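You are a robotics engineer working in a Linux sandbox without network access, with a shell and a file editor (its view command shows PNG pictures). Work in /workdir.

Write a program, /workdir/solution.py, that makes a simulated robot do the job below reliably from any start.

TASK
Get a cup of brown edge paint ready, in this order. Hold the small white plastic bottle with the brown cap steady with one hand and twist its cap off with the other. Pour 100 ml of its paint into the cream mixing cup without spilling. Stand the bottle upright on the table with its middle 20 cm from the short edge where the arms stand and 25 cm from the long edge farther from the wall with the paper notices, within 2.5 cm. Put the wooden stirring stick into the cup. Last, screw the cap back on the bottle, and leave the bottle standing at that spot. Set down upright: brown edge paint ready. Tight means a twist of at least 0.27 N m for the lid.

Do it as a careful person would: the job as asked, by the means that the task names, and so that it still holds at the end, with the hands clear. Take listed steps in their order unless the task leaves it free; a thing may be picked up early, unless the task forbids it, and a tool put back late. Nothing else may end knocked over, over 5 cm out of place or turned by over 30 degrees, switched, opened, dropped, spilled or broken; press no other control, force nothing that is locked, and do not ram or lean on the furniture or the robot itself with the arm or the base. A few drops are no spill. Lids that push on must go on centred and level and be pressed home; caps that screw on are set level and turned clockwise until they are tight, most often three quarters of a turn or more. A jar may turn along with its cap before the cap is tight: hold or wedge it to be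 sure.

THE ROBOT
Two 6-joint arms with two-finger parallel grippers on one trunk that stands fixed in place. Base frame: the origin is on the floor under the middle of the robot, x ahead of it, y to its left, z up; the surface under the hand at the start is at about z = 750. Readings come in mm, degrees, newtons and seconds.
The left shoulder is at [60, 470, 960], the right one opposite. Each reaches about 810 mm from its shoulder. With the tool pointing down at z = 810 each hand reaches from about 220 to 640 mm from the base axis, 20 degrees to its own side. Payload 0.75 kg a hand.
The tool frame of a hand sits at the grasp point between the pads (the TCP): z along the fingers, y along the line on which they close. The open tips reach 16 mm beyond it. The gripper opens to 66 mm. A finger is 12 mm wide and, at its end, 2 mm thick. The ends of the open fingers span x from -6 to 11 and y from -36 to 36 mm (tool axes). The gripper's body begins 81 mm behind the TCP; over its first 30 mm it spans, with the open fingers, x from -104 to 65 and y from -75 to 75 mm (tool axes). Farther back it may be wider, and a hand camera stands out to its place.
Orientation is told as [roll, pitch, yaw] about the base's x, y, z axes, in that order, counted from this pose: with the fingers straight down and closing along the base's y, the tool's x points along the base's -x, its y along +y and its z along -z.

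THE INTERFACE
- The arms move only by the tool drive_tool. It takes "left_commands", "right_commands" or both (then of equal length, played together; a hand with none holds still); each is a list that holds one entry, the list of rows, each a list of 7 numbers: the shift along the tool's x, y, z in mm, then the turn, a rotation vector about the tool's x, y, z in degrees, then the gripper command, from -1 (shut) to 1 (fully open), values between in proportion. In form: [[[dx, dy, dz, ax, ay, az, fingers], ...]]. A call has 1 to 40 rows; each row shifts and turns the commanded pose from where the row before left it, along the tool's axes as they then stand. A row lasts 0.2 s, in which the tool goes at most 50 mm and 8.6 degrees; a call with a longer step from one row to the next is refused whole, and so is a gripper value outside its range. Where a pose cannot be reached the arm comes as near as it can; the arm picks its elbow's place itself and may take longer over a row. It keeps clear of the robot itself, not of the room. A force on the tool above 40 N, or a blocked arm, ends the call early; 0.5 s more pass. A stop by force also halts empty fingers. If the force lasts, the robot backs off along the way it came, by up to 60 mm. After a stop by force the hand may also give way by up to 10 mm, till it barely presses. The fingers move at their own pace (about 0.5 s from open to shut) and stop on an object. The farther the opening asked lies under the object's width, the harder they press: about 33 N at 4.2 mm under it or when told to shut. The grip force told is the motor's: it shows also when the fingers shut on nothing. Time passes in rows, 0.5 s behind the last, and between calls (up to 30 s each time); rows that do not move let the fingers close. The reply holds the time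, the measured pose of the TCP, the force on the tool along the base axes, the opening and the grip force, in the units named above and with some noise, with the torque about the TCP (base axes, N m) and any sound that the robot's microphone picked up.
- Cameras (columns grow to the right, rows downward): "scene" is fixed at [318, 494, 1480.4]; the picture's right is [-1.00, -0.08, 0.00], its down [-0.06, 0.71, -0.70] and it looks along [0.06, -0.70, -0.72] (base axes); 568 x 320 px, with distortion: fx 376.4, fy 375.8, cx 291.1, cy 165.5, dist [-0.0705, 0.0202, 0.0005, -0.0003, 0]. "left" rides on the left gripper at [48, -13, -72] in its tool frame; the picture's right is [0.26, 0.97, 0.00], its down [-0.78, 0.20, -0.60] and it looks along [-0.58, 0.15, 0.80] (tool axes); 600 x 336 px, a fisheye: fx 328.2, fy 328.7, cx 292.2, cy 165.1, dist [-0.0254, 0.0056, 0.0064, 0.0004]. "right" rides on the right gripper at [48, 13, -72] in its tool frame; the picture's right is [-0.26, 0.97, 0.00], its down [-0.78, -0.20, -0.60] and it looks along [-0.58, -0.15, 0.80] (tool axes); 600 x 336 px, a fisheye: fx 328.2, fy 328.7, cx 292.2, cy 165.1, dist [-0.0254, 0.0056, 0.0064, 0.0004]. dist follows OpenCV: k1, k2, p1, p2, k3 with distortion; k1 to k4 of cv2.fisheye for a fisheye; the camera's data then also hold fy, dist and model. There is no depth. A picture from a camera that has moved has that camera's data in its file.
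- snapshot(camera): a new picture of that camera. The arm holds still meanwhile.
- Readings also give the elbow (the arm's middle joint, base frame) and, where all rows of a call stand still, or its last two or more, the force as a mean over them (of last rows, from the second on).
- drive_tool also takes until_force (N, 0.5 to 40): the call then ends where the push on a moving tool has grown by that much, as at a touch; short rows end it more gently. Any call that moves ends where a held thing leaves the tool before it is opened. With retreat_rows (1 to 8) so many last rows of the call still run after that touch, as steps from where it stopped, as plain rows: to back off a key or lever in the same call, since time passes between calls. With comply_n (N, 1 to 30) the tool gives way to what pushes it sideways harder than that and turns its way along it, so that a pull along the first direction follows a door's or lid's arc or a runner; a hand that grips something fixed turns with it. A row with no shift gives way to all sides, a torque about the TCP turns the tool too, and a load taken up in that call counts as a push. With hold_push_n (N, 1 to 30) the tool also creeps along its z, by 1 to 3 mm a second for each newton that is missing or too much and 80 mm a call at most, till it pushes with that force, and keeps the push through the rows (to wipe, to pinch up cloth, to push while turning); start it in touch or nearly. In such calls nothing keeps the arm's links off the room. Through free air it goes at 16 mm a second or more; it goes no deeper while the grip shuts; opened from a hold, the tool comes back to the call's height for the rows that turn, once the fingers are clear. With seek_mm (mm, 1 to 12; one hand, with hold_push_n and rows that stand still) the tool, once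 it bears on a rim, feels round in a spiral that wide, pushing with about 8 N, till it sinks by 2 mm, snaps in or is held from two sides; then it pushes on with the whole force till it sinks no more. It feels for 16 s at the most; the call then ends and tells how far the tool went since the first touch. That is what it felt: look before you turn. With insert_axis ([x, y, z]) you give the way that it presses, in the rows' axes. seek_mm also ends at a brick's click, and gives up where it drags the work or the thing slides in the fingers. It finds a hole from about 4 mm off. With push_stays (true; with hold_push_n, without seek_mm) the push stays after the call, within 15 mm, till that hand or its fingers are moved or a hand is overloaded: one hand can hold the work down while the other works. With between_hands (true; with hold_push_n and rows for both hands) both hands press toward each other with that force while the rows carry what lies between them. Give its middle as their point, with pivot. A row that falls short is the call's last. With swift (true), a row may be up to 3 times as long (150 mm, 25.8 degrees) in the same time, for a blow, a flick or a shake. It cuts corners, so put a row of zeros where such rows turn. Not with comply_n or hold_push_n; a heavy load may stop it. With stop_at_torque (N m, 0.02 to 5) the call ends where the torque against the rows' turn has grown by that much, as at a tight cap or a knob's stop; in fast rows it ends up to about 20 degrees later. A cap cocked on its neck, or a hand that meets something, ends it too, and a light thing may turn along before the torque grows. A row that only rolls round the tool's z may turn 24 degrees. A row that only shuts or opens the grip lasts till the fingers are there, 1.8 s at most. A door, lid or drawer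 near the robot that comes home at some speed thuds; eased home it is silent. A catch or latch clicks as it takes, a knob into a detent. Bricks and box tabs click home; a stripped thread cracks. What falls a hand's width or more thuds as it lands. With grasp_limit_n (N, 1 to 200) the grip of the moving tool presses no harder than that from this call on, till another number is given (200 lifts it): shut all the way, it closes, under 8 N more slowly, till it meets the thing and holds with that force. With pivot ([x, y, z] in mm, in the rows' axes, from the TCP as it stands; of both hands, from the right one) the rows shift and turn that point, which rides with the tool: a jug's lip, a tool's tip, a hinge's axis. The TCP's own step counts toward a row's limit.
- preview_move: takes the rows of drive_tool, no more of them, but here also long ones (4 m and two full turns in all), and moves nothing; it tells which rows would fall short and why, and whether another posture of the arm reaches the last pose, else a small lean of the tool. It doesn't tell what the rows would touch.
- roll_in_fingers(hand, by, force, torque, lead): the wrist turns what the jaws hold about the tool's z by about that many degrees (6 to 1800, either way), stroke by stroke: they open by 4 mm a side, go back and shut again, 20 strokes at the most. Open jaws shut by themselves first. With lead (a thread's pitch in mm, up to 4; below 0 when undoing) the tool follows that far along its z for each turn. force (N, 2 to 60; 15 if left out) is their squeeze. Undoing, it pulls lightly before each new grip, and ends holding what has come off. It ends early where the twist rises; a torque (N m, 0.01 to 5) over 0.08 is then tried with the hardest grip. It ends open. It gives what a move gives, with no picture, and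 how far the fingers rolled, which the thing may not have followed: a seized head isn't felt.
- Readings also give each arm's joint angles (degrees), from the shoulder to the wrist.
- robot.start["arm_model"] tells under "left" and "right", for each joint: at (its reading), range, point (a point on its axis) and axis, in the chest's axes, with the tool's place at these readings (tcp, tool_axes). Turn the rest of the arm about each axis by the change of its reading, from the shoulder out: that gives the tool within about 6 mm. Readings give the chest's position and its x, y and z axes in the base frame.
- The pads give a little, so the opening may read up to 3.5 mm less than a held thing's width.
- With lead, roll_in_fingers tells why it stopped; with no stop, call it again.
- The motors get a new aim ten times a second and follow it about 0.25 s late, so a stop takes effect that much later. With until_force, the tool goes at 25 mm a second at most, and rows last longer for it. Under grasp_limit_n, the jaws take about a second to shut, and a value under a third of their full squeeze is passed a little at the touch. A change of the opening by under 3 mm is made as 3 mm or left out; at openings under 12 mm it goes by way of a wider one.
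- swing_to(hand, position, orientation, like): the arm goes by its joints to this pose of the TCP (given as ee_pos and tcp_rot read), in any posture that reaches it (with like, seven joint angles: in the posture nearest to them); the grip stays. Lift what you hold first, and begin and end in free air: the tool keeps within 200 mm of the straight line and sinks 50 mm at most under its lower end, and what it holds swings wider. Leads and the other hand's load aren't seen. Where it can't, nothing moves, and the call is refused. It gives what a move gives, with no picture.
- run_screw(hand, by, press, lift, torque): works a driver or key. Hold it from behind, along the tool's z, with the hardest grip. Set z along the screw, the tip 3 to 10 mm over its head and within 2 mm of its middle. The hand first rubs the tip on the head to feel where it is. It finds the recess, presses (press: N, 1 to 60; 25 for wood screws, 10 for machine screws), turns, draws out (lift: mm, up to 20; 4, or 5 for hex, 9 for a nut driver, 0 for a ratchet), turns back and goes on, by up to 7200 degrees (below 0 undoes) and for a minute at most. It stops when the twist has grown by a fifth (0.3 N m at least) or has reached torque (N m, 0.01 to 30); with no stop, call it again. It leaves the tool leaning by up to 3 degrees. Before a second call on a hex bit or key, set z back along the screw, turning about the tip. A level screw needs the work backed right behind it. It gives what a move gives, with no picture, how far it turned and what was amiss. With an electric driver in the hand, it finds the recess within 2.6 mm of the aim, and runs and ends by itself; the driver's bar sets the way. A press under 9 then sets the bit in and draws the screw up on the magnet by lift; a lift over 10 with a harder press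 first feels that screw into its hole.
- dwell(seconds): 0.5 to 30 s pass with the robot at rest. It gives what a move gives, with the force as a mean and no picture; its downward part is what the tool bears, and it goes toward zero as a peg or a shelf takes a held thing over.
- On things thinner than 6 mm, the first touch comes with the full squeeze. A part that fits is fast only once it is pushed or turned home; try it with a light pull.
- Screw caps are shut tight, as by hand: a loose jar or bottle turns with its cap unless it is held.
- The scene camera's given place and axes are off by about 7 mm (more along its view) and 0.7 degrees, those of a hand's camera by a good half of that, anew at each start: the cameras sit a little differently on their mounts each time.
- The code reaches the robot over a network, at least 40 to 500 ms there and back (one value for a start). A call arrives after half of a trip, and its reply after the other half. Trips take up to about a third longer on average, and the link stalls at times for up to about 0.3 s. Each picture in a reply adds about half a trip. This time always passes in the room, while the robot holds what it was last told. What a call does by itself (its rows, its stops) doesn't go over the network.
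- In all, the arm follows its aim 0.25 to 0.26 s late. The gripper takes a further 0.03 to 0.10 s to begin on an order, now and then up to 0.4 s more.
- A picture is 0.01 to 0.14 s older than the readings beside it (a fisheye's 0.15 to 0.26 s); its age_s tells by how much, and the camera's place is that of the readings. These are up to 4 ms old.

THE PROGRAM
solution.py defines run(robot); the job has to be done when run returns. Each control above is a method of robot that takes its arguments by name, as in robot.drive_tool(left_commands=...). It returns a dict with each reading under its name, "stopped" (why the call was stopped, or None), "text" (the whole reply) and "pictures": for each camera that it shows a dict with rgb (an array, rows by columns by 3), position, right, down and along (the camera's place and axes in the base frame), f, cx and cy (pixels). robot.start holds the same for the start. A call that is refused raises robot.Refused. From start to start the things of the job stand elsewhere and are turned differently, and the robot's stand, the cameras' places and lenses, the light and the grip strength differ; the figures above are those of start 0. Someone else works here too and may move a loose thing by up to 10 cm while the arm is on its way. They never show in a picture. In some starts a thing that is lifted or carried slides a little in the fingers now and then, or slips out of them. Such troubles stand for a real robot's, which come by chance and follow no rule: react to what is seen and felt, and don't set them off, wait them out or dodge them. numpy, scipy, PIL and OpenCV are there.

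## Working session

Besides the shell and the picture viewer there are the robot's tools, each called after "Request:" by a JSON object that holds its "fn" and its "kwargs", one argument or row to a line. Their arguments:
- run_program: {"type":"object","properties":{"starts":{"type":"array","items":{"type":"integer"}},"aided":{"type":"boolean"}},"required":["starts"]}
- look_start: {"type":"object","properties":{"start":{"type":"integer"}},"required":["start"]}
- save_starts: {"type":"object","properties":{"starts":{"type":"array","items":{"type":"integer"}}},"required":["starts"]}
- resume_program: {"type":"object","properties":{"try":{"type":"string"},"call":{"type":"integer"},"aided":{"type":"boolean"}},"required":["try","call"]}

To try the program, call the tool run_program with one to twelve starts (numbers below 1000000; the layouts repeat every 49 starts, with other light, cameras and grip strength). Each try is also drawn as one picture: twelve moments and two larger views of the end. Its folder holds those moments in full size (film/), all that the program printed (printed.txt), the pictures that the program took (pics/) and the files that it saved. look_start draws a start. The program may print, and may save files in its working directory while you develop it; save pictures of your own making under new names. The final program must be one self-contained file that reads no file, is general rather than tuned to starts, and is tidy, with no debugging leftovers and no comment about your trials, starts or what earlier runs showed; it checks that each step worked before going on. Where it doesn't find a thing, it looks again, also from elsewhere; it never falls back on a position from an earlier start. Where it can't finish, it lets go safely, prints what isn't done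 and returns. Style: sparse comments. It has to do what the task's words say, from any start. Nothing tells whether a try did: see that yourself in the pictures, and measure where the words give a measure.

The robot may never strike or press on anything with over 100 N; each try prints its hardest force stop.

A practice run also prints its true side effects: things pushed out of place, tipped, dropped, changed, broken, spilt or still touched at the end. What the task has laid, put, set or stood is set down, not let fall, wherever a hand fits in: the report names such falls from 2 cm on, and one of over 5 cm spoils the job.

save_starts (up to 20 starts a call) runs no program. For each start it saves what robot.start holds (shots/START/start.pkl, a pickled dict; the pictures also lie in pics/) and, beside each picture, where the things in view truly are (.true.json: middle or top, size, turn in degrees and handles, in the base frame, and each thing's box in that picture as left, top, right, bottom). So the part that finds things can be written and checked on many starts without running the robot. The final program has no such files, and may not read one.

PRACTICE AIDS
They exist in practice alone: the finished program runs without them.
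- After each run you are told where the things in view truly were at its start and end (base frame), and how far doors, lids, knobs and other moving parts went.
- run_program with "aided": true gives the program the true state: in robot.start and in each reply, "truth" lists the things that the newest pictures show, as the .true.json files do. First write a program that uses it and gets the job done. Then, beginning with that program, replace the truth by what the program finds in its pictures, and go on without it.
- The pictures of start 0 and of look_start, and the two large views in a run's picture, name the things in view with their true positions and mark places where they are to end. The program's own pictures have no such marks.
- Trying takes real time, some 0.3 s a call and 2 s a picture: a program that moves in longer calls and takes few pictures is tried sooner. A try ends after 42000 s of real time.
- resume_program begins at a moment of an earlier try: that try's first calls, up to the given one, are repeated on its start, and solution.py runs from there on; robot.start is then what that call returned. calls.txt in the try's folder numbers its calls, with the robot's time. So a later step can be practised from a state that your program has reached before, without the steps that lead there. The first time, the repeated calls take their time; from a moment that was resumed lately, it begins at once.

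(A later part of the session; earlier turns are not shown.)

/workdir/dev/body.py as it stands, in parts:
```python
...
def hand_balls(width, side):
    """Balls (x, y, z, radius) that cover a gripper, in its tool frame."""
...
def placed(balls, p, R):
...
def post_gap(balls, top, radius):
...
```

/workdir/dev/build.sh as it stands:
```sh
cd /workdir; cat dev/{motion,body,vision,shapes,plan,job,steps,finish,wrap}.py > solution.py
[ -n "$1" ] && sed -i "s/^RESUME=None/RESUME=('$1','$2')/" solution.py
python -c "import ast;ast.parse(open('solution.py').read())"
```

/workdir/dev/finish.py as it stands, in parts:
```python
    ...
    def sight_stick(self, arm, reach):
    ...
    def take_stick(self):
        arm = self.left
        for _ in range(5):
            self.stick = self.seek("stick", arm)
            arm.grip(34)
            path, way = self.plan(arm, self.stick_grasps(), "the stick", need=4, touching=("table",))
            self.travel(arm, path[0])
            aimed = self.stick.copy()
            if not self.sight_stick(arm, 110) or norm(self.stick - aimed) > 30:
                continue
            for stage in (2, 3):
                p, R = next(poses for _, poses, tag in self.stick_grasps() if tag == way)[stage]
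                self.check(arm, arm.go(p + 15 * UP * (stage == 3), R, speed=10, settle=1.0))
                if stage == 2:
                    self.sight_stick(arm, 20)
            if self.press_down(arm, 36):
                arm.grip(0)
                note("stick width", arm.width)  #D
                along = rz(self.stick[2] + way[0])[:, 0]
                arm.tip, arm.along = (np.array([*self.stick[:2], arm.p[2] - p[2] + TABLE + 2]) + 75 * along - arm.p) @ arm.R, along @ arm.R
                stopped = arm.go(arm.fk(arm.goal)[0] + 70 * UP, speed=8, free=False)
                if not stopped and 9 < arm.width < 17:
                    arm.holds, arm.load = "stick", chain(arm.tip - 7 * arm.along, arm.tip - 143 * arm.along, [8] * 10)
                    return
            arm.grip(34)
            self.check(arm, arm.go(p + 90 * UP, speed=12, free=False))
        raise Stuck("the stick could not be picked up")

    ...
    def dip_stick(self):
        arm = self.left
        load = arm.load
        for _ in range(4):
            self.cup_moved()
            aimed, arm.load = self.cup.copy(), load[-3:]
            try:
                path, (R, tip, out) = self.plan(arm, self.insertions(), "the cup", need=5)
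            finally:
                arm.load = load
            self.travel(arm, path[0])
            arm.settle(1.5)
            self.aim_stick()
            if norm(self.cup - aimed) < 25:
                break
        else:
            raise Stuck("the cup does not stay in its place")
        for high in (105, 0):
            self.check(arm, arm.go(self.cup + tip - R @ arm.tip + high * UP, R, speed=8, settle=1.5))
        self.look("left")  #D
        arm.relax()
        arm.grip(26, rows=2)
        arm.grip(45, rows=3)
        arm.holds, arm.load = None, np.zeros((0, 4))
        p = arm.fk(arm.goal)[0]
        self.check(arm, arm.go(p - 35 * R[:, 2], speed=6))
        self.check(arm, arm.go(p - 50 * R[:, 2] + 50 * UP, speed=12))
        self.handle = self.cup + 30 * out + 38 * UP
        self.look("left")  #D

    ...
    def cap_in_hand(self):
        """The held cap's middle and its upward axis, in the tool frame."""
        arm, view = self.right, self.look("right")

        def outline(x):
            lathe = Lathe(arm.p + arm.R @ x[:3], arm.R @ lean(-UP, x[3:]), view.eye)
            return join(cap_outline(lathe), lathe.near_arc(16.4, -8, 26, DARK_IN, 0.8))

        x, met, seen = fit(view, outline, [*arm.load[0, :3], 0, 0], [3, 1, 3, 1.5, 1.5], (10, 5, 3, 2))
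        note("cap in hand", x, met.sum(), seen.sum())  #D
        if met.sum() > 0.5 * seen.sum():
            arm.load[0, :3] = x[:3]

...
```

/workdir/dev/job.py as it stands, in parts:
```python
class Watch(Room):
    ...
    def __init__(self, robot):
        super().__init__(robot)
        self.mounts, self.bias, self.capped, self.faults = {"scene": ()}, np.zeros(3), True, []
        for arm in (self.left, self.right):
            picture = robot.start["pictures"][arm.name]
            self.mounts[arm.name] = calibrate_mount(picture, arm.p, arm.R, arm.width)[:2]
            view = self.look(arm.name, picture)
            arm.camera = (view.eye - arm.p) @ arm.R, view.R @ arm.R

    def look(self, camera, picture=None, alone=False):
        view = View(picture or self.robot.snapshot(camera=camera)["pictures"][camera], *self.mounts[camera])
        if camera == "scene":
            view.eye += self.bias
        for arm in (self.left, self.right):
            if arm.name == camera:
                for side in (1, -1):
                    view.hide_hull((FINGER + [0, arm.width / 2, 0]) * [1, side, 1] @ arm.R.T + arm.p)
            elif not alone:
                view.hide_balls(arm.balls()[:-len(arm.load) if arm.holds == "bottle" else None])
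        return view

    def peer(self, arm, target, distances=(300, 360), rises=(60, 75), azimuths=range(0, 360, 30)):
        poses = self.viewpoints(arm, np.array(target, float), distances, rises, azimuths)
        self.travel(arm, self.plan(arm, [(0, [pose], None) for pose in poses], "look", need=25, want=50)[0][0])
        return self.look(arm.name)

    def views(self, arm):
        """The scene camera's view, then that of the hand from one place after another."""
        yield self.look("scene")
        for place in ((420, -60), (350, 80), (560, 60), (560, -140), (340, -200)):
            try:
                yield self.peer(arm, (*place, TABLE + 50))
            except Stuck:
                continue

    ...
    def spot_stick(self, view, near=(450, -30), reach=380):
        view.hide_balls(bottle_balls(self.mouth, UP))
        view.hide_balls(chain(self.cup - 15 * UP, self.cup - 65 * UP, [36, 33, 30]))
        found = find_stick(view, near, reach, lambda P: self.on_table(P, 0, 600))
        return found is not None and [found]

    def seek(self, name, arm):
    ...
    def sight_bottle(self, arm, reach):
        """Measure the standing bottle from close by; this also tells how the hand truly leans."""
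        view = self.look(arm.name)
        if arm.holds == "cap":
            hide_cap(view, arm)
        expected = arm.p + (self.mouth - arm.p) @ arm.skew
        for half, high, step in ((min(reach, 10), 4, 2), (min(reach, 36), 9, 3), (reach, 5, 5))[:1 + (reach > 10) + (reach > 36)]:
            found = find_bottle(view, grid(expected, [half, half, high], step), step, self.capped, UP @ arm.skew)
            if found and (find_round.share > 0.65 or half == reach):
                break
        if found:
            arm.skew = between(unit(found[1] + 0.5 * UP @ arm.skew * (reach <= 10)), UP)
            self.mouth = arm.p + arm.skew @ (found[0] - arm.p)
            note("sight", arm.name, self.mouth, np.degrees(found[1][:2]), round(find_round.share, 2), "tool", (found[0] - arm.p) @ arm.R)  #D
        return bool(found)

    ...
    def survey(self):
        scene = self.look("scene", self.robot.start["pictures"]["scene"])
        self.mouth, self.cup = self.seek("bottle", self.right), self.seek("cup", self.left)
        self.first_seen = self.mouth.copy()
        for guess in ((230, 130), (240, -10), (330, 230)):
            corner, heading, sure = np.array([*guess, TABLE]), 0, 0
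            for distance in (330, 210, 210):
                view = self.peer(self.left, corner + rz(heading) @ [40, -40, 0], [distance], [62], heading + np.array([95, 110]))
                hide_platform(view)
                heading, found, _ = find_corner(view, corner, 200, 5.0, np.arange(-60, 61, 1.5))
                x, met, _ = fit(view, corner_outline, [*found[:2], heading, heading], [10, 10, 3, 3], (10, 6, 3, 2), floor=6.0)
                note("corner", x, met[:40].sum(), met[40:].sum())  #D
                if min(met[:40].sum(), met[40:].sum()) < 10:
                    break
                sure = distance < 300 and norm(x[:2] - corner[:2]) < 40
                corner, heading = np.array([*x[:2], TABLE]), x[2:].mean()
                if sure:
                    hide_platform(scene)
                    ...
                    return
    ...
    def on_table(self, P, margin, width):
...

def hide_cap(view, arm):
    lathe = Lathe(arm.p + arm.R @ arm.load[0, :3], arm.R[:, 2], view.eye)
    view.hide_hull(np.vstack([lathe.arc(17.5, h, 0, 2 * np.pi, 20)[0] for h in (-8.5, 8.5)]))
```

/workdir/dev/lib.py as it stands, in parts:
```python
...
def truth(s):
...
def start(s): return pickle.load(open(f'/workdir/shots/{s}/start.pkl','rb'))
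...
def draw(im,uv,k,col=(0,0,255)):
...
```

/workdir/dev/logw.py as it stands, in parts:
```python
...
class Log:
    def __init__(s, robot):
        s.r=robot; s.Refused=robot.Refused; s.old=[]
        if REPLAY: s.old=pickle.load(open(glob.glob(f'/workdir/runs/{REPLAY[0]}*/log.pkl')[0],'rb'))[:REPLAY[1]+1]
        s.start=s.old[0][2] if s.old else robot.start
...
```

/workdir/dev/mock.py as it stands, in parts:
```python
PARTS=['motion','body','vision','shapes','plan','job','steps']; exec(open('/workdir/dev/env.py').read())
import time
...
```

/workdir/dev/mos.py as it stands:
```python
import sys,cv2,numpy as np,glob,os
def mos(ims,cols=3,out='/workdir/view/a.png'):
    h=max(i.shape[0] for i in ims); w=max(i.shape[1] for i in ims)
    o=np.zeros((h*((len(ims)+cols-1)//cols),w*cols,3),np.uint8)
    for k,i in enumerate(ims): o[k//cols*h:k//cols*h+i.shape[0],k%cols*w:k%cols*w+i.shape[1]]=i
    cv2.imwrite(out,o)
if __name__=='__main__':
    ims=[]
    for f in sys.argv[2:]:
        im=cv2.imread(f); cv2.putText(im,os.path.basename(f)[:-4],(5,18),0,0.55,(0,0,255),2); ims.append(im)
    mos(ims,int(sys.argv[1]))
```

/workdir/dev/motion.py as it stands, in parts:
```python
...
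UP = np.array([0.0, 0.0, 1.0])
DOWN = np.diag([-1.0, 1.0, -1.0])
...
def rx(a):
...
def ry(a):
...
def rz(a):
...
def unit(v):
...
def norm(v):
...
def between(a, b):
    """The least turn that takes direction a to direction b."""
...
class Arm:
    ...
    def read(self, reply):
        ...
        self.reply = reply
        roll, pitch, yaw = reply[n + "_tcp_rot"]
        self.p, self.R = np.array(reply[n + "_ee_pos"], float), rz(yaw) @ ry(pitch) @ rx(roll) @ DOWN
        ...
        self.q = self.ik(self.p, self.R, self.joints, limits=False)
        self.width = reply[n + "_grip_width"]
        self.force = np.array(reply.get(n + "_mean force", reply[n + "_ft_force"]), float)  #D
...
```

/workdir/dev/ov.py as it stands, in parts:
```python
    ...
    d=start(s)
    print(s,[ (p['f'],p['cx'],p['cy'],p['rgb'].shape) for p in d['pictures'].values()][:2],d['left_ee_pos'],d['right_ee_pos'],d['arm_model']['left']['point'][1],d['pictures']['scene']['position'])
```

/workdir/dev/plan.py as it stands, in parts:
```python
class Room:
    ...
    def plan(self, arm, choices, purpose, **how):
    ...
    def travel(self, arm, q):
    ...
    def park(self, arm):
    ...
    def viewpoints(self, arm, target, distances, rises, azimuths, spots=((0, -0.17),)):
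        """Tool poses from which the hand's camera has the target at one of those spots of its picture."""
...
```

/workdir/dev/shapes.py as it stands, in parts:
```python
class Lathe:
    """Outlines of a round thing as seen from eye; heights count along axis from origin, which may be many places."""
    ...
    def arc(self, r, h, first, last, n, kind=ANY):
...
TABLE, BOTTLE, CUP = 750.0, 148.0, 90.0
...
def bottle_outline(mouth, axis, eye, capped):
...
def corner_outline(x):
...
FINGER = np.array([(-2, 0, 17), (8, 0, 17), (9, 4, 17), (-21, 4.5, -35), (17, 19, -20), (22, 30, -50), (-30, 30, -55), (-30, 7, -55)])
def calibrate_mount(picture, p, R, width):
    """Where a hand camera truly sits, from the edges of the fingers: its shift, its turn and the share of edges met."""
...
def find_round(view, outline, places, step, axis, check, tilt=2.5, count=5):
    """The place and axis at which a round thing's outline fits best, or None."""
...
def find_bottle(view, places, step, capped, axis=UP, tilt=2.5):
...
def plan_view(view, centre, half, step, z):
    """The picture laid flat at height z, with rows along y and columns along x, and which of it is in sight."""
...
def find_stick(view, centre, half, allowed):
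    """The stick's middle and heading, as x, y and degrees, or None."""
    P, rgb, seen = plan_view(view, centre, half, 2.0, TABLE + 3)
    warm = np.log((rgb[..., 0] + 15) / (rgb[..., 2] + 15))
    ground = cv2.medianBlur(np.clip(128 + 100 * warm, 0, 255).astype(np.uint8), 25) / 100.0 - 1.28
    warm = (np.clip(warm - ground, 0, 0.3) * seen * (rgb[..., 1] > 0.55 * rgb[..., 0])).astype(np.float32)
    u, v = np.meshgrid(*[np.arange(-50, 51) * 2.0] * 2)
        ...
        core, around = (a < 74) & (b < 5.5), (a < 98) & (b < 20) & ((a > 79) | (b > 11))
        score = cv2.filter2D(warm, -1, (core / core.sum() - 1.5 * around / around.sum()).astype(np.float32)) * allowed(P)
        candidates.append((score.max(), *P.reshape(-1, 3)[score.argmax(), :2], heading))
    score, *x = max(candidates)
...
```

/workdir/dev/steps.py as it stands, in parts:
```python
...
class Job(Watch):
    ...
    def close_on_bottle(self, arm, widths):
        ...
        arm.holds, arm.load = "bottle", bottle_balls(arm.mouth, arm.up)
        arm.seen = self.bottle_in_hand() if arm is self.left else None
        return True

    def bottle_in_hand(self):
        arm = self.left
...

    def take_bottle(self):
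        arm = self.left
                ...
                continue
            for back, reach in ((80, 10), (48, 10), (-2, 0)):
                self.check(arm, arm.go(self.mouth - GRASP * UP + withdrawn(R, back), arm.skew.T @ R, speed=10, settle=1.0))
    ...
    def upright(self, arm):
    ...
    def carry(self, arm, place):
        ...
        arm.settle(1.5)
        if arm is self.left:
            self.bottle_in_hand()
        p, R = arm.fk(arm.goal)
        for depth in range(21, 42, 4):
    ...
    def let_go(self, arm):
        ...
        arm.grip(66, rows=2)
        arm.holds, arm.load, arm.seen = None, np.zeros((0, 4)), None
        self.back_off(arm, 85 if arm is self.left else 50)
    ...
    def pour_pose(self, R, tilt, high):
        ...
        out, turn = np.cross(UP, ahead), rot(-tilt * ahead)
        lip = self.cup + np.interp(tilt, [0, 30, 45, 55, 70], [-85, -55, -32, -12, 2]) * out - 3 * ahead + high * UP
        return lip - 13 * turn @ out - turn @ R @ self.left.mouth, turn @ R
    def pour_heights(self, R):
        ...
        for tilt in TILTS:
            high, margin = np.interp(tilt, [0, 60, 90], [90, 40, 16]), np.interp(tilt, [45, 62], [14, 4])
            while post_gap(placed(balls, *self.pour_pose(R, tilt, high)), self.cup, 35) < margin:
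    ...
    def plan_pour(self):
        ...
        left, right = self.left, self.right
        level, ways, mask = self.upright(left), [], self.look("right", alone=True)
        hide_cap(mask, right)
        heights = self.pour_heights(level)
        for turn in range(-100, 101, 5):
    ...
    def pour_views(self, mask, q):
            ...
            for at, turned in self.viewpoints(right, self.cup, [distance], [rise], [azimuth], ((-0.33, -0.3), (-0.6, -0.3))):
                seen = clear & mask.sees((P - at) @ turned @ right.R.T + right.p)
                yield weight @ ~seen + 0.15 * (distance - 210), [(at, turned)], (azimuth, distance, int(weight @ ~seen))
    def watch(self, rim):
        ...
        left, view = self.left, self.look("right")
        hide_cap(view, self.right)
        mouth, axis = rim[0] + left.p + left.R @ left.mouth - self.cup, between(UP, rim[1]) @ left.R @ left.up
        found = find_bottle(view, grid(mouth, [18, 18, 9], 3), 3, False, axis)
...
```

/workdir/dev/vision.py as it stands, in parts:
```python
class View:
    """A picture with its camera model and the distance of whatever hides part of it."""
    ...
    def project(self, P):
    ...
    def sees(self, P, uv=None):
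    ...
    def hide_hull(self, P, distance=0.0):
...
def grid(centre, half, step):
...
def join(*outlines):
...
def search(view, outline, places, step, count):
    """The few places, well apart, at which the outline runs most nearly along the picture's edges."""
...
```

View /workdir/runs/016_start0/film.png

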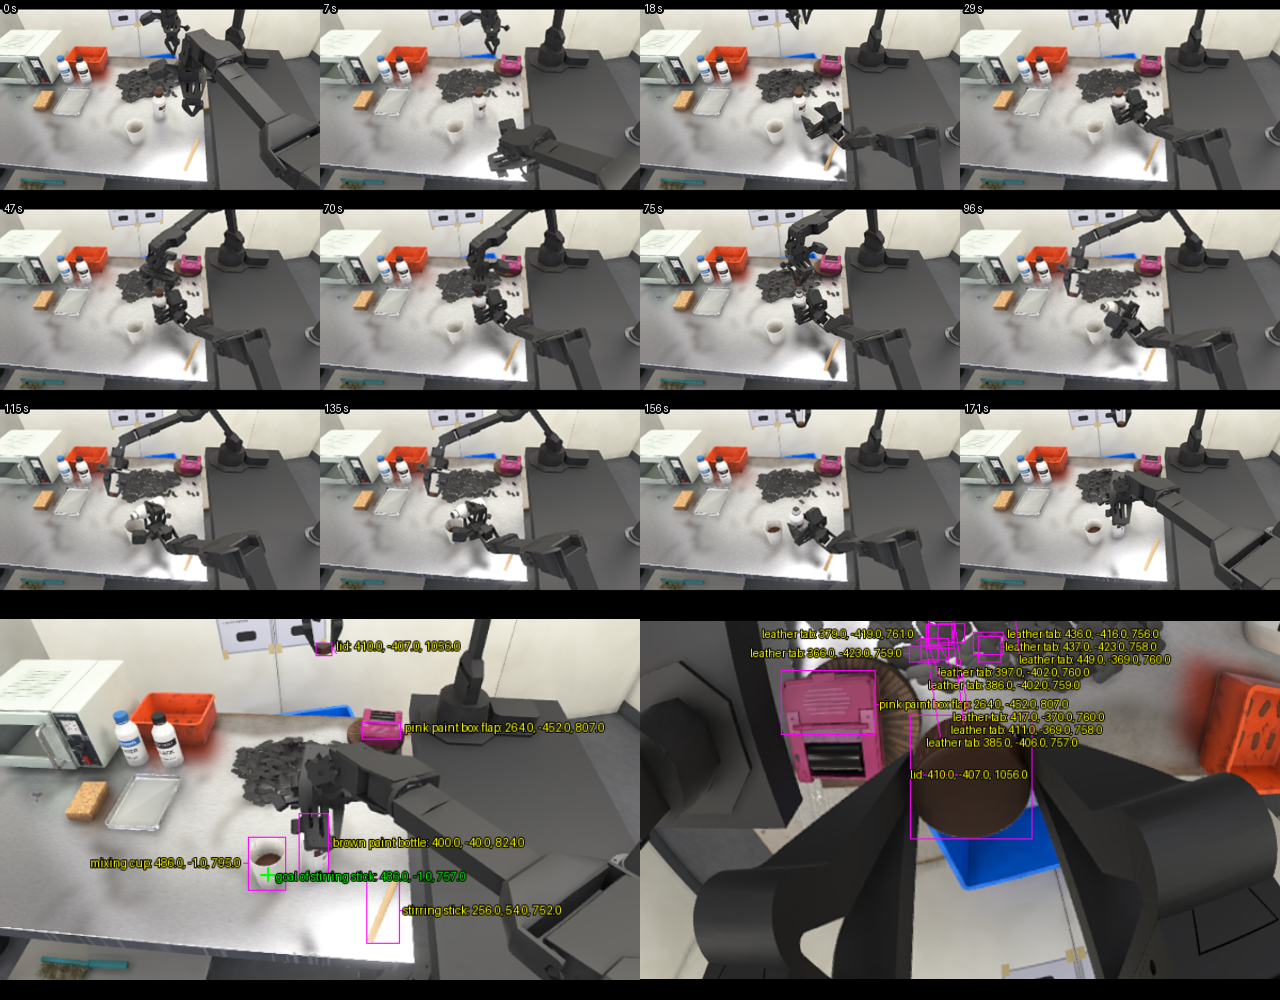

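```bash
cd /workdir; cat > dev/env.py <<'E'
import sys; sys.path.insert(0,'/workdir/dev')
exec(''.join(open(f'/workdir/dev/{n}.py').read() for n in PARTS))
import pickle,glob,os
from lib import start,draw,truth
from mos import mos
np.set_printoptions(precision=2,suppress=True,linewidth=200)
def note(*a): pass
def pose(o,n):
    r=o[n+'_tcp_rot']; return np.array(o[n+'_ee_pos']),rz(r[2])@ry(r[1])@rx(r[0])@DOWN
def rundir(run): return glob.glob(f'/workdir/runs/{run}*')[0]
def loadlog(run):
    d=rundir(run); log=pickle.load(open(d+'/log.pkl','rb'))
    if isinstance(log,list): return dict(enumerate(log))
    for i,(n,k,o) in log.items():
        for c,p in o['pictures'].items():
            f=sorted(glob.glob(f'{d}/pics/{i:03d}_{c}.png'))
            if f: p['rgb']=cv2.imread(f[0])[:,:,::-1]
    return log
def views(run,first=None):
    log=loadlog(run); st=(loadlog(first) if first else log)[0][2]
    cal={n:calibrate_mount(st['pictures'][n],*pose(st,n),st[n+'_grip_width'])[:2] for n in('left','right')}; cal['scene']=((0,0,0),(0,0,0))
    out={}; last=st
    for i,(n,k,o) in sorted(log.items()):
        if 'left_ee_pos' in o: last=o
        for c in o['pictures'] if n=='snapshot' else ['scene'] if i==0 and not first else []:
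            v=View(o['pictures'][c],*cal[c]); v.i=i; v.cam=c; v.last=last; v.truth={t['name']:t for t in o.get('truth',[])}; out[i]=v
            if c!='scene':
                v.p,v.H=pose(last,c); v.w=last[c+'_grip_width']
                for sg in(1,-1): v.hide_hull(((FINGER+[0,v.w/2,0])*[1,sg,1])@v.H.T+v.p)
    return out
def zoom(v,pts,c=None,half=75,k=4,extra=None,txt=''):
    c=np.nanmean(pts,0) if c is None else c; x0=np.round(c-half).astype(int)
    im=cv2.warpAffine(v.rgb.astype(np.uint8)[:,:,::-1].copy(),np.array([[k,0,-(x0[0]-.5)*k-.5],[0,k,-(x0[1]-.5)*k-.5]],float),(int(2*half*k),)*2,flags=cv2.INTER_CUBIC)
    draw(im,pts-x0,k)
    if extra is not None: draw(im,extra-x0,k,(0,255,0))
    cv2.putText(im,txt,(4,16),0,.5,(255,0,0),2)
    return im
def full(v,red=None,green=None,k=1,txt=''):
    im=cv2.resize(v.rgb.astype(np.uint8)[:,:,::-1].copy(),None,fx=k,fy=k,interpolation=cv2.INTER_CUBIC)
    if red is not None and len(red): draw(im,v.project(red),k)
    if green is not None and len(green): draw(im,v.project(green),k,(0,255,0))
    cv2.putText(im,f'{v.i} {txt}',(4,16),0,.5,(255,0,0),2)
    return im
E
ls runs/016*/pics | head -12 | tr '\n' ' '; cat > /tmp/a.py <<'E'
PARTS=['motion','body','vision','shapes']; exec(open('/workdir/dev/env.py').read())
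V=views('016'); ims=[]
for i in (0,4,6): ims.append(full(V[i],corner_outline([200,210,0,0])[0]))
for i,m in ((21,[393.47,-142.78,902.23]),(24,[393.73,-142.2,899.9]),(29,[393.73,-142.2,899.9])):
    v=V[i]; ims.append(full(v,bottle_outline(np.array(m),unit([0.03,-0.03,1]),v.eye,True)[0]))
mos(ims,2)
E
python /tmp/a.py
```

```text
000_left.json 000_left.png 000_right.json 000_right.png 000_scene.json 000_scene.png 001_scene.json 001_scene.png 002_scene.json 002_scene.png 004_left.json 004_left.png Traceback (most recent call last):
  File "/tmp/a.py", line 2, in <module>
    V=views('016'); ims=[]
  File "<string>", line 26, in views
  File "<string>", line 323, in __init__
KeyError: 'rgb'
```

```bash
cd /workdir; ls runs/016*/pics | grep png | tr '\n' ' '; python - <<'E'
import pickle
log=pickle.load(open('/workdir/runs/016_start0/log.pkl','rb'))
print([(i,list(o['pictures'])) for i,(n,k,o) in log.items() if o['pictures']])
E
```

```text
000_left.png 000_right.png 000_scene.png 001_scene.png 002_scene.png 004_left.png 007_left.png 009_right.png 010_scene.png 015_left.png 016_scene.png 024_left.png 025_scene.png 027_left.png 033_left.png 036_right.png 045_right.png 054_right.png 063_right.png 069_right.png 077_right.png 078_scene.png 079_right.png 084_right.png 086_left.png 091_right.png 094_right.png 096_right.png 098_right.png 100_right.png 103_right.png 105_right.png 107_right.png 109_right.png 112_right.png 114_right.png 116_right.png 118_right.png 120_right.png 122_right.png 125_right.png 127_right.png 129_right.png 131_right.png 133_right.png 135_right.png 138_right.png 140_right.png 142_right.png 144_right.png 146_right.png 148_right.png 151_right.png 153_right.png 155_right.png 157_right.png 159_right.png 161_right.png 165_right.png 166_right.png 167_right.png 171_scene.png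 174_left.png 181_left.png 182_scene.png 185_left.png 186_scene.png 188_left.png [(0, ['scene', 'right', 'left']), (1, ['scene']), (2, ['scene']), (4, ['left']), (6, ['left']), (8, ['right']), (9, ['scene']), (13, ['left']), (14, ['scene']), (21, ['left']), (22, ['scene']), (24, ['left']), (29, ['left']), (31, ['right']), (39, ['right']), (47, ['right']), (55, ['right']), (60, ['right']), (66, ['right']), (67, ['scene']), (68, ['right']), (72, ['right']), (74, ['left']), (78, ['right']), (80, ['right']), (82, ['right']), (84, ['right']), (86, ['right']), (88, ['right']), (90, ['right']), (92, ['right']), (94, ['right']), (96, ['right']), (98, ['right']), (100, ['right']), (102, ['right']), (104, ['right']), (106, ['right']), (108, ['right']), (110, ['right']), (112, ['right']), (114, ['right']), (116, ['right']), (118, ['right']), (120, ['right']), (122, ['right']), (124, ['right']), (126, ['right']), (128, ['right']), (130, ['right']), (132, ['right']), (134, ['right']), (136, ['right']), (138, ['right']), (140, ['right']), (142, ['right']), (145, ['right']), (146, ['right']), (147, ['right']), (150, ['scene']), (153, ['left']), (159, ['left']), (160, ['scene']), (163, ['left']), (164, ['scene']), (166, ['left'])]
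```

```bash
cd /workdir; python - <<'E'
s=open('dev/env.py').read()
a=s.index("    for i,(n,k,o) in log.items():\n        for c,p"); b=s.index("    return log\ndef views")
s=s[:a]+"""    for c in('scene','left','right'):
        fs=sorted(glob.glob(f'{d}/pics/*_{c}.png'),key=lambda f:int(os.path.basename(f).split('_')[0]))
        ps=[o['pictures'][c] for i,(n,k,o) in sorted(log.items()) if c in o['pictures']]
        for p,f in zip(ps[::-1],fs[::-1]): p['rgb']=cv2.imread(f)[:,:,::-1]
"""+s[b:]
open('dev/env.py','w').write(s)
E
python /tmp/a.py
```

```text
(no output)
```

View /workdir/view/a.png

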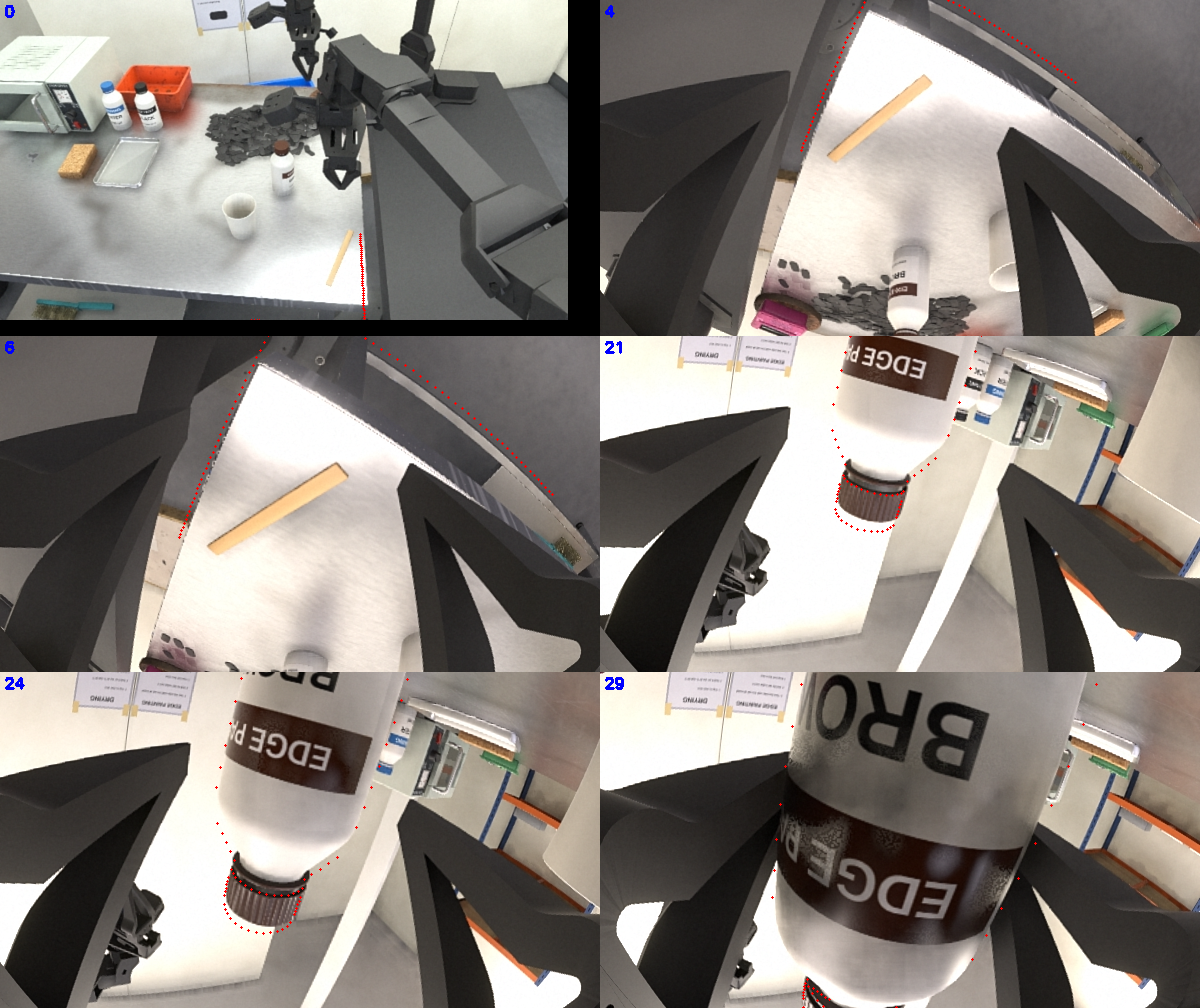

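```bash
cd /workdir; cat > /tmp/a.py <<'E'
PARTS=['motion','body','vision','shapes']; exec(open('/workdir/dev/env.py').read())
V=views('016'); ims=[]
A=[];b=[]
for i,v in V.items():
    if 78<=i<=147 or i in(29,74):
        p,R=pose(v.last,'left'); A.append(np.c_[R,np.eye(3)]); b.append(np.array(v.truth['brown paint bottle']['centre'])-p)
x=np.linalg.lstsq(np.vstack(A+[np.c_[np.zeros((3,3)),np.eye(3)]*.02]),np.r_[np.concatenate(b),0,0,0],rcond=None)[0]; print('centre in tool, offset',x)
for i in (84,86,88,90,92,94,96,104,120,142):
    v=V[i]; p,R=pose(v.last,'left'); c=np.array(v.truth['brown paint bottle']['centre']); p=c-R@x[:3]
    B=placed(hand_balls(50,1),p,R); top=np.r_[v.truth['mixing cup']['centre'][:2],840]
    g=[post_gap(k[None],top,35) for k in B]; print(i,round(min(g),1),hand_balls(50,1)[np.argmin(g)])
for i,m in ((21,[393.47,-142.78,902.23]),(24,[393.73,-142.2,899.9])):
    v=V[i]; f=find_bottle(v,grid(m,[10,10,4],2),2,True); print(f,find_round.share); ims.append(zoom(v,v.project(bottle_outline(*f,v.eye,True)[0]),None,130,2))
for i in (88,92): ims.append(zoom(V[i],np.zeros((1,2)),V[i].project([460,-30,850.]),86,3))
mos(ims,2)
E
python /tmp/a.py
```

```text
centre in tool, offset [ 6.63 -0.9  -3.27  5.26  6.15  2.55]
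84 8.4 [-13.  42. -44.  14.]
86 1.3 [-13.  42. -44.  14.]
88 -0.5 [-13.  42. -44.  14.]
90 -0.5 [-13.  42. -44.  14.]
92 -0.6 [-13.  42. -44.  14.]
94 -0.5 [-13.  42. -44.  14.]
96 -0.7 [-13.  42. -44.  14.]
104 1.6 [-13.  42. -44.  14.]
120 7.5 [-13.  42. -44.  14.]
142 8.3 [-13.  42. -44.  14.]
(array([ 395.19, -144.31,  897.56]), array([ 0.04, -0.04,  1.  ])) 0.6006006006006006
(array([ 395.48, -143.68,  897.91]), array([ 0.02, -0.02,  1.  ])) 0.6617647058823529
```

View /workdir/view/a.png

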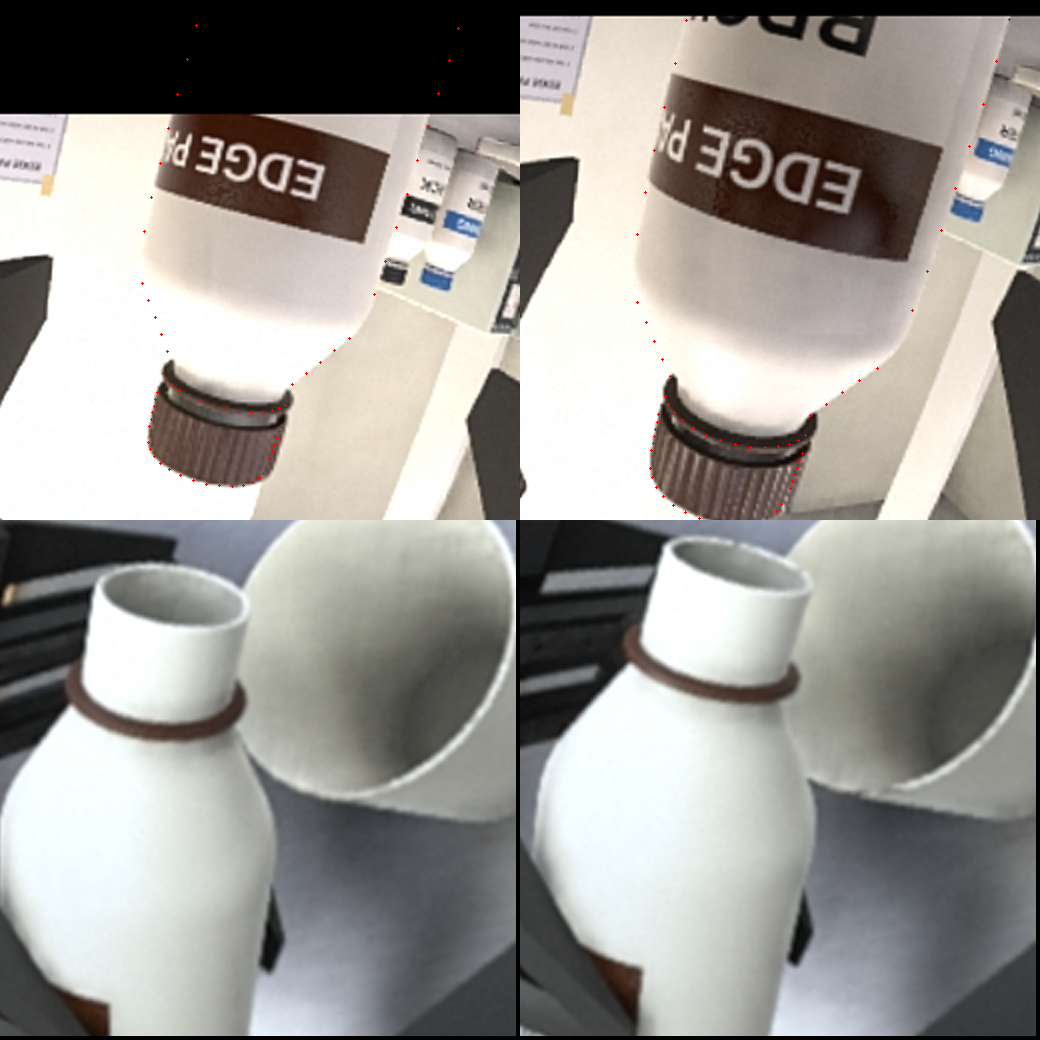

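```bash
cd /workdir; python - <<'E'
import re
def sub(f,a,b,n=1):
    s=open(f).read(); assert a in s,(f,a); open(f,'w').write(s.replace(a,b) if n==0 else s.replace(a,b,n))
J,S,F,H='dev/job.py','dev/steps.py','dev/finish.py','dev/shapes.py'
sub(J,'''    def look(self, camera, picture=None, alone=False):''','''    def look(self, camera, picture=None, cap=False):''')
sub(J,'''                for side in (1, -1):
                    view.hide_hull((FINGER + [0, arm.width / 2, 0]) * [1, side, 1] @ arm.R.T + arm.p)
            elif not alone:
''','''                hide_hand(view, arm, arm.p, arm.R, cap)
            else:
''')
sub(J,'''    def peer(self, arm, target, distances=(300, 360), rises=(60, 75), azimuths=range(0, 360, 30)):
        poses = self.viewpoints(arm, np.array(target, float), distances, rises, azimuths)
        self.travel(arm, self.plan(arm, [(0, [pose], None) for pose in poses], "look", need=25, want=50)[0][0])
''','''    def field(self, arm):
        """What the hand's camera has in sight, in the tool frame."""
        view = View(self.robot.start["pictures"][arm.name])
        view.eye, view.R = arm.camera
        hide_hand(view, arm, np.zeros(3), np.eye(3))
        return view

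    def peer(self, arm, poses, points):
        """Look from the one of those poses that shows most of the points."""
        field = self.field(arm)
        choices = [(80 * (~field.sees((points - p) @ R)).mean(), [(p, R)], None) for p, R in poses]
        self.travel(arm, self.plan(arm, choices, "look", need=25, want=50)[0][0])
''')
sub(J,'''                yield self.peer(arm, (*place, TABLE + 50))
''','''                target = np.array([*place, TABLE + 50])
                yield self.peer(arm, self.viewpoints(arm, target, (300, 360), (60, 75), range(0, 360, 30)), grid(target, [120, 120, 0], 40))
''')
sub(J,'''        if arm.holds == "cap":
            hide_cap(view, arm)
        expected''','''        expected''')
sub(J,'''            arm.skew = between(unit(found[1] + 0.5 * UP @ arm.skew * (reach <= 10)), UP)
''','''            # From the side, only the lean across the view can be told.
            ahead = unit(arm.R[:, 2] * [1, 1, 0]) * (arm.R[2, 2] > -0.5)
            arm.skew = between(unit(found[1] - (found[1] @ ahead) * ahead + 0.5 * UP @ arm.skew * (reach <= 10)), UP)
''')
sub(J,'''                view = self.peer(self.left, corner + rz(heading) @ [40, -40, 0], [distance], [62], heading + np.array([95, 110]))
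''','''                # From over the table, the shelf below it stays out of sight.
                poses = self.viewpoints(self.left, corner + rz(heading) @ [25, -35, 0], [distance], [89], [0], ((0, -0.17), (0, 0.1)))
                view = self.peer(self.left, poses, corner_outline([*corner[:2], heading, heading])[0])
''')
sub(J,'norm(x[:2] - corner[:2]) < 40','norm(x[:2] - corner[:2]) < 25')
sub(J,'''def hide_cap(view, arm):
    lathe = Lathe(arm.p + arm.R @ arm.load[0, :3], arm.R[:, 2], view.eye)
    view.hide_hull(np.vstack([lathe.arc(17.5, h, 0, 2 * np.pi, 20)[0] for h in (-8.5, 8.5)]))
''','''def hide_hand(view, arm, p, R, but_cap=False):
    for side in (1, -1):
        view.hide_hull((FINGER + [0, arm.width / 2, 0]) * [1, side, 1] @ R.T + p)
    if arm.holds == "cap" and not but_cap:
        lathe = Lathe(p + R @ arm.load[0, :3], R[:, 2], view.eye)
        view.hide_hull(np.vstack([lathe.arc(17.5, h, 0, 2 * np.pi, 20)[0] for h in (-8.5, 8.5)]))
''')
sub(J,'lambda P: self.on_table(P, 0, 600))','lambda P: self.on_table(P, 0, 600))')
sub(H,'''    P, rgb, seen = plan_view(view, centre, half, 2.0, TABLE + 3)
''','''    P, rgb, seen = plan_view(view, centre, half, 2.0, TABLE + 3)
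    allowed = allowed(P)
    seen &= allowed
''')
sub(H,'* allowed(P)\n','* allowed\n')
sub(S,'''        level, ways, mask = self.upright(left), [], self.look("right", alone=True)
        hide_cap(mask, right)
''','''        level, ways, mask = self.upright(left), [], self.field(right)
''')
sub(S,'mask.sees((P - at) @ turned @ right.R.T + right.p)','mask.sees((P - at) @ turned)')
sub(S,'''        hide_cap(view, self.right)
''','',0)
sub(S,'''np.interp(tilt, [45, 62], [14, 4])''','''np.interp(tilt, [45, 62], [15, 9])''')
sub(S,'* out - 3 * ahead','* out - 6 * ahead')
sub(S,'((80, 10), (48, 10), (-2, 0))','((80, 10), (48, 10), (24, 10), (-2, 0))')
sub(S,'''        arm.seen = self.bottle_in_hand() if arm is self.left else None
''','''        self.look(arm.name)  #D
''')
s=open(S).read(); a=s.index('    def bottle_in_hand'); b=s.index('    def take_bottle'); open(S,'w').write(s[:a]+s[b:])
sub(S,'''        if arm is self.left:
            self.bottle_in_hand()
''','''        self.look(arm.name)  #D
''')
sub(S,'''                self.bottle_in_hand()
''','''                self.look("left")  #D
''')
sub(S,'arm.holds, arm.load, arm.seen = None, np.zeros((0, 4)), None','arm.holds, arm.load = None, np.zeros((0, 4))')
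sub(F,'arm, view = self.right, self.look("right")','arm, view = self.right, self.look("right", cap=True)')
sub(F,'''        for _ in range(5):
            self.stick = self.seek("stick", arm)
''','''        self.stick = self.seek("stick", arm)
        for _ in range(6):
''')
sub(F,'''            if not self.sight_stick(arm, 110) or norm(self.stick - aimed) > 30:
                continue
''','''            if not self.sight_stick(arm, 110):
                self.park(arm)
                self.stick = self.seek("stick", arm)
                continue
            if norm(self.stick - aimed) > 25:
                continue
''')
E
cat > dev/nt.py <<'E'
import sys,glob,re
run=sys.argv[1]; a=sys.argv[2] if len(sys.argv)>2 else ''; b=sys.argv[3] if len(sys.argv)>3 else None
for d in sorted(glob.glob(f'/workdir/runs/{run}*')):
    on=not a; last={}; k=0; print('>>',d)
    for l in open(d+'/notes.txt'):
        l=l.rstrip()
        if '=====' in l:
            if a and l.endswith(a): on=True
            if b and l.endswith(b): on=False
        if not on or not l: continue
        if ' truth ' in l:
            out=[]
            for n,c,t in re.findall(r'(\w+)(\[.*?\])/(\d+)',l):
                v=eval(c)+[int(t)]
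                if (n not in last or max(abs(x-y) for x,y in zip(v,last[n]))>1) and not(n=='bottle' and v[3]>25 and n in last and last[n][3]>25): out.append(f'{n}{c}/{t}'); last[n]=v
            if out: print('   T',' '.join(out))
            continue
        if re.search(r's (watch|pour) [0-9]',l):
            if ' pour ' in l: print('('+' '.join(l.split()[4:6])+')',end='')
            continue
        print(re.sub(r'\s+',' ',l).replace('np.float64','')[:230])
E
bash dev/build.sh
```

```text
(no output)
```

Request:
{"fn": "run_program", "kwargs": {
  "starts": [0],
  "aided": true
}}

```text
start 0: the program ran to its end; ended at 340 s after 282 calls; force stops 1, the hardest at 58 N; side effects: none; picture: runs/017_start0/film.png
truly, at the start (base frame, mm): brown paint bottle middle [400.0, -135.0, 824.0], turned -90.0 degrees; mixing cup middle [480.0, -2.0, 795.0], turned -35.0 degrees; steel table top [830.0, -220.0, 750.0], turned -90.0 degrees; stirring stick middle [256.0, 54.0, 752.0], turned 70.0 degrees; lid middle [400.0, -135.0, 893.0], turned -90.0 degrees; leather tab middle [382.0, -270.0, 754.0], turned 33.0 degrees; leather tab middle [419.0, -258.0, 758.0], turned 1.0 degrees; leather tab middle [370.0, -275.0, 752.0], turned 75.0 degrees; leather tab middle [339.0, -272.0, 751.0], turned -40.0 degrees; leather tab middle [347.0, -286.0, 753.0], turned -79.0 degrees; leather tab middle [409.0, -277.0, 757.0], turned 5.0 degrees; leather tab middle [378.0, -317.0, 761.0], turned 74.0 degrees; leather tab middle [399.0, -224.0, 751.0], turned -45.0 degrees; leather tab middle [416.0, -268.0, 756.0], turned -33.0 degrees; leather tab middle [408.0, -299.0, 758.0], turned -36.0 degrees; leather tab middle [365.0, -298.0, 751.0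], turned -96.0 degrees
truly, at the end (base frame, mm): brown paint bottle middle [398.0, -85.0, 824.0], turned -93.0 degrees; mixing cup middle [480.0, -2.0, 795.0], turned -35.0 degrees; steel table top [830.0, -220.0, 750.0], turned -90.0 degrees; stirring stick middle [496.0, -4.0, 819.0], turned -4.0 degrees; pink paint box flap middle [264.0, -452.0, 807.0], turned to -0.0 degrees (shut 0.0, open 115.0); leather tab middle [397.0, -402.0, 760.0], turned -30.0 degrees; leather tab middle [379.0, -419.0, 761.0], turned -36.0 degrees; leather tab middle [386.0, -402.0, 759.0], turned 46.0 degrees; leather tab middle [417.0, -370.0, 760.0], turned -25.0 degrees; leather tab middle [437.0, -423.0, 758.0], turned -57.0 degrees; leather tab middle [385.0, -406.0, 757.0], turned -44.0 degrees; leather tab middle [366.0, -423.0, 759.0], turned -11.0 degrees; leather tab middle [411.0, -369.0, 758.0], turned 54.0 degrees; leather tab middle [360.0, -444.0, 761.0], turned 11.0 degrees; leather tab middle [436.0, -416.0, 756.0], turned 25.0 degrees; leather tab middle [373.0, -446.0, 759.0], turned -12.0 degrees
truly, parts that move: pink paint box flap turns from 0 (shut) to 115 (open) degrees: -0 at the start, -0 to -0 on the way, -0 at the end
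survey 0; hold_bottle 6; uncap 36; pour 71; stand_bottle 150; put_stick 161; recap 200; done 282 339.6 []
```

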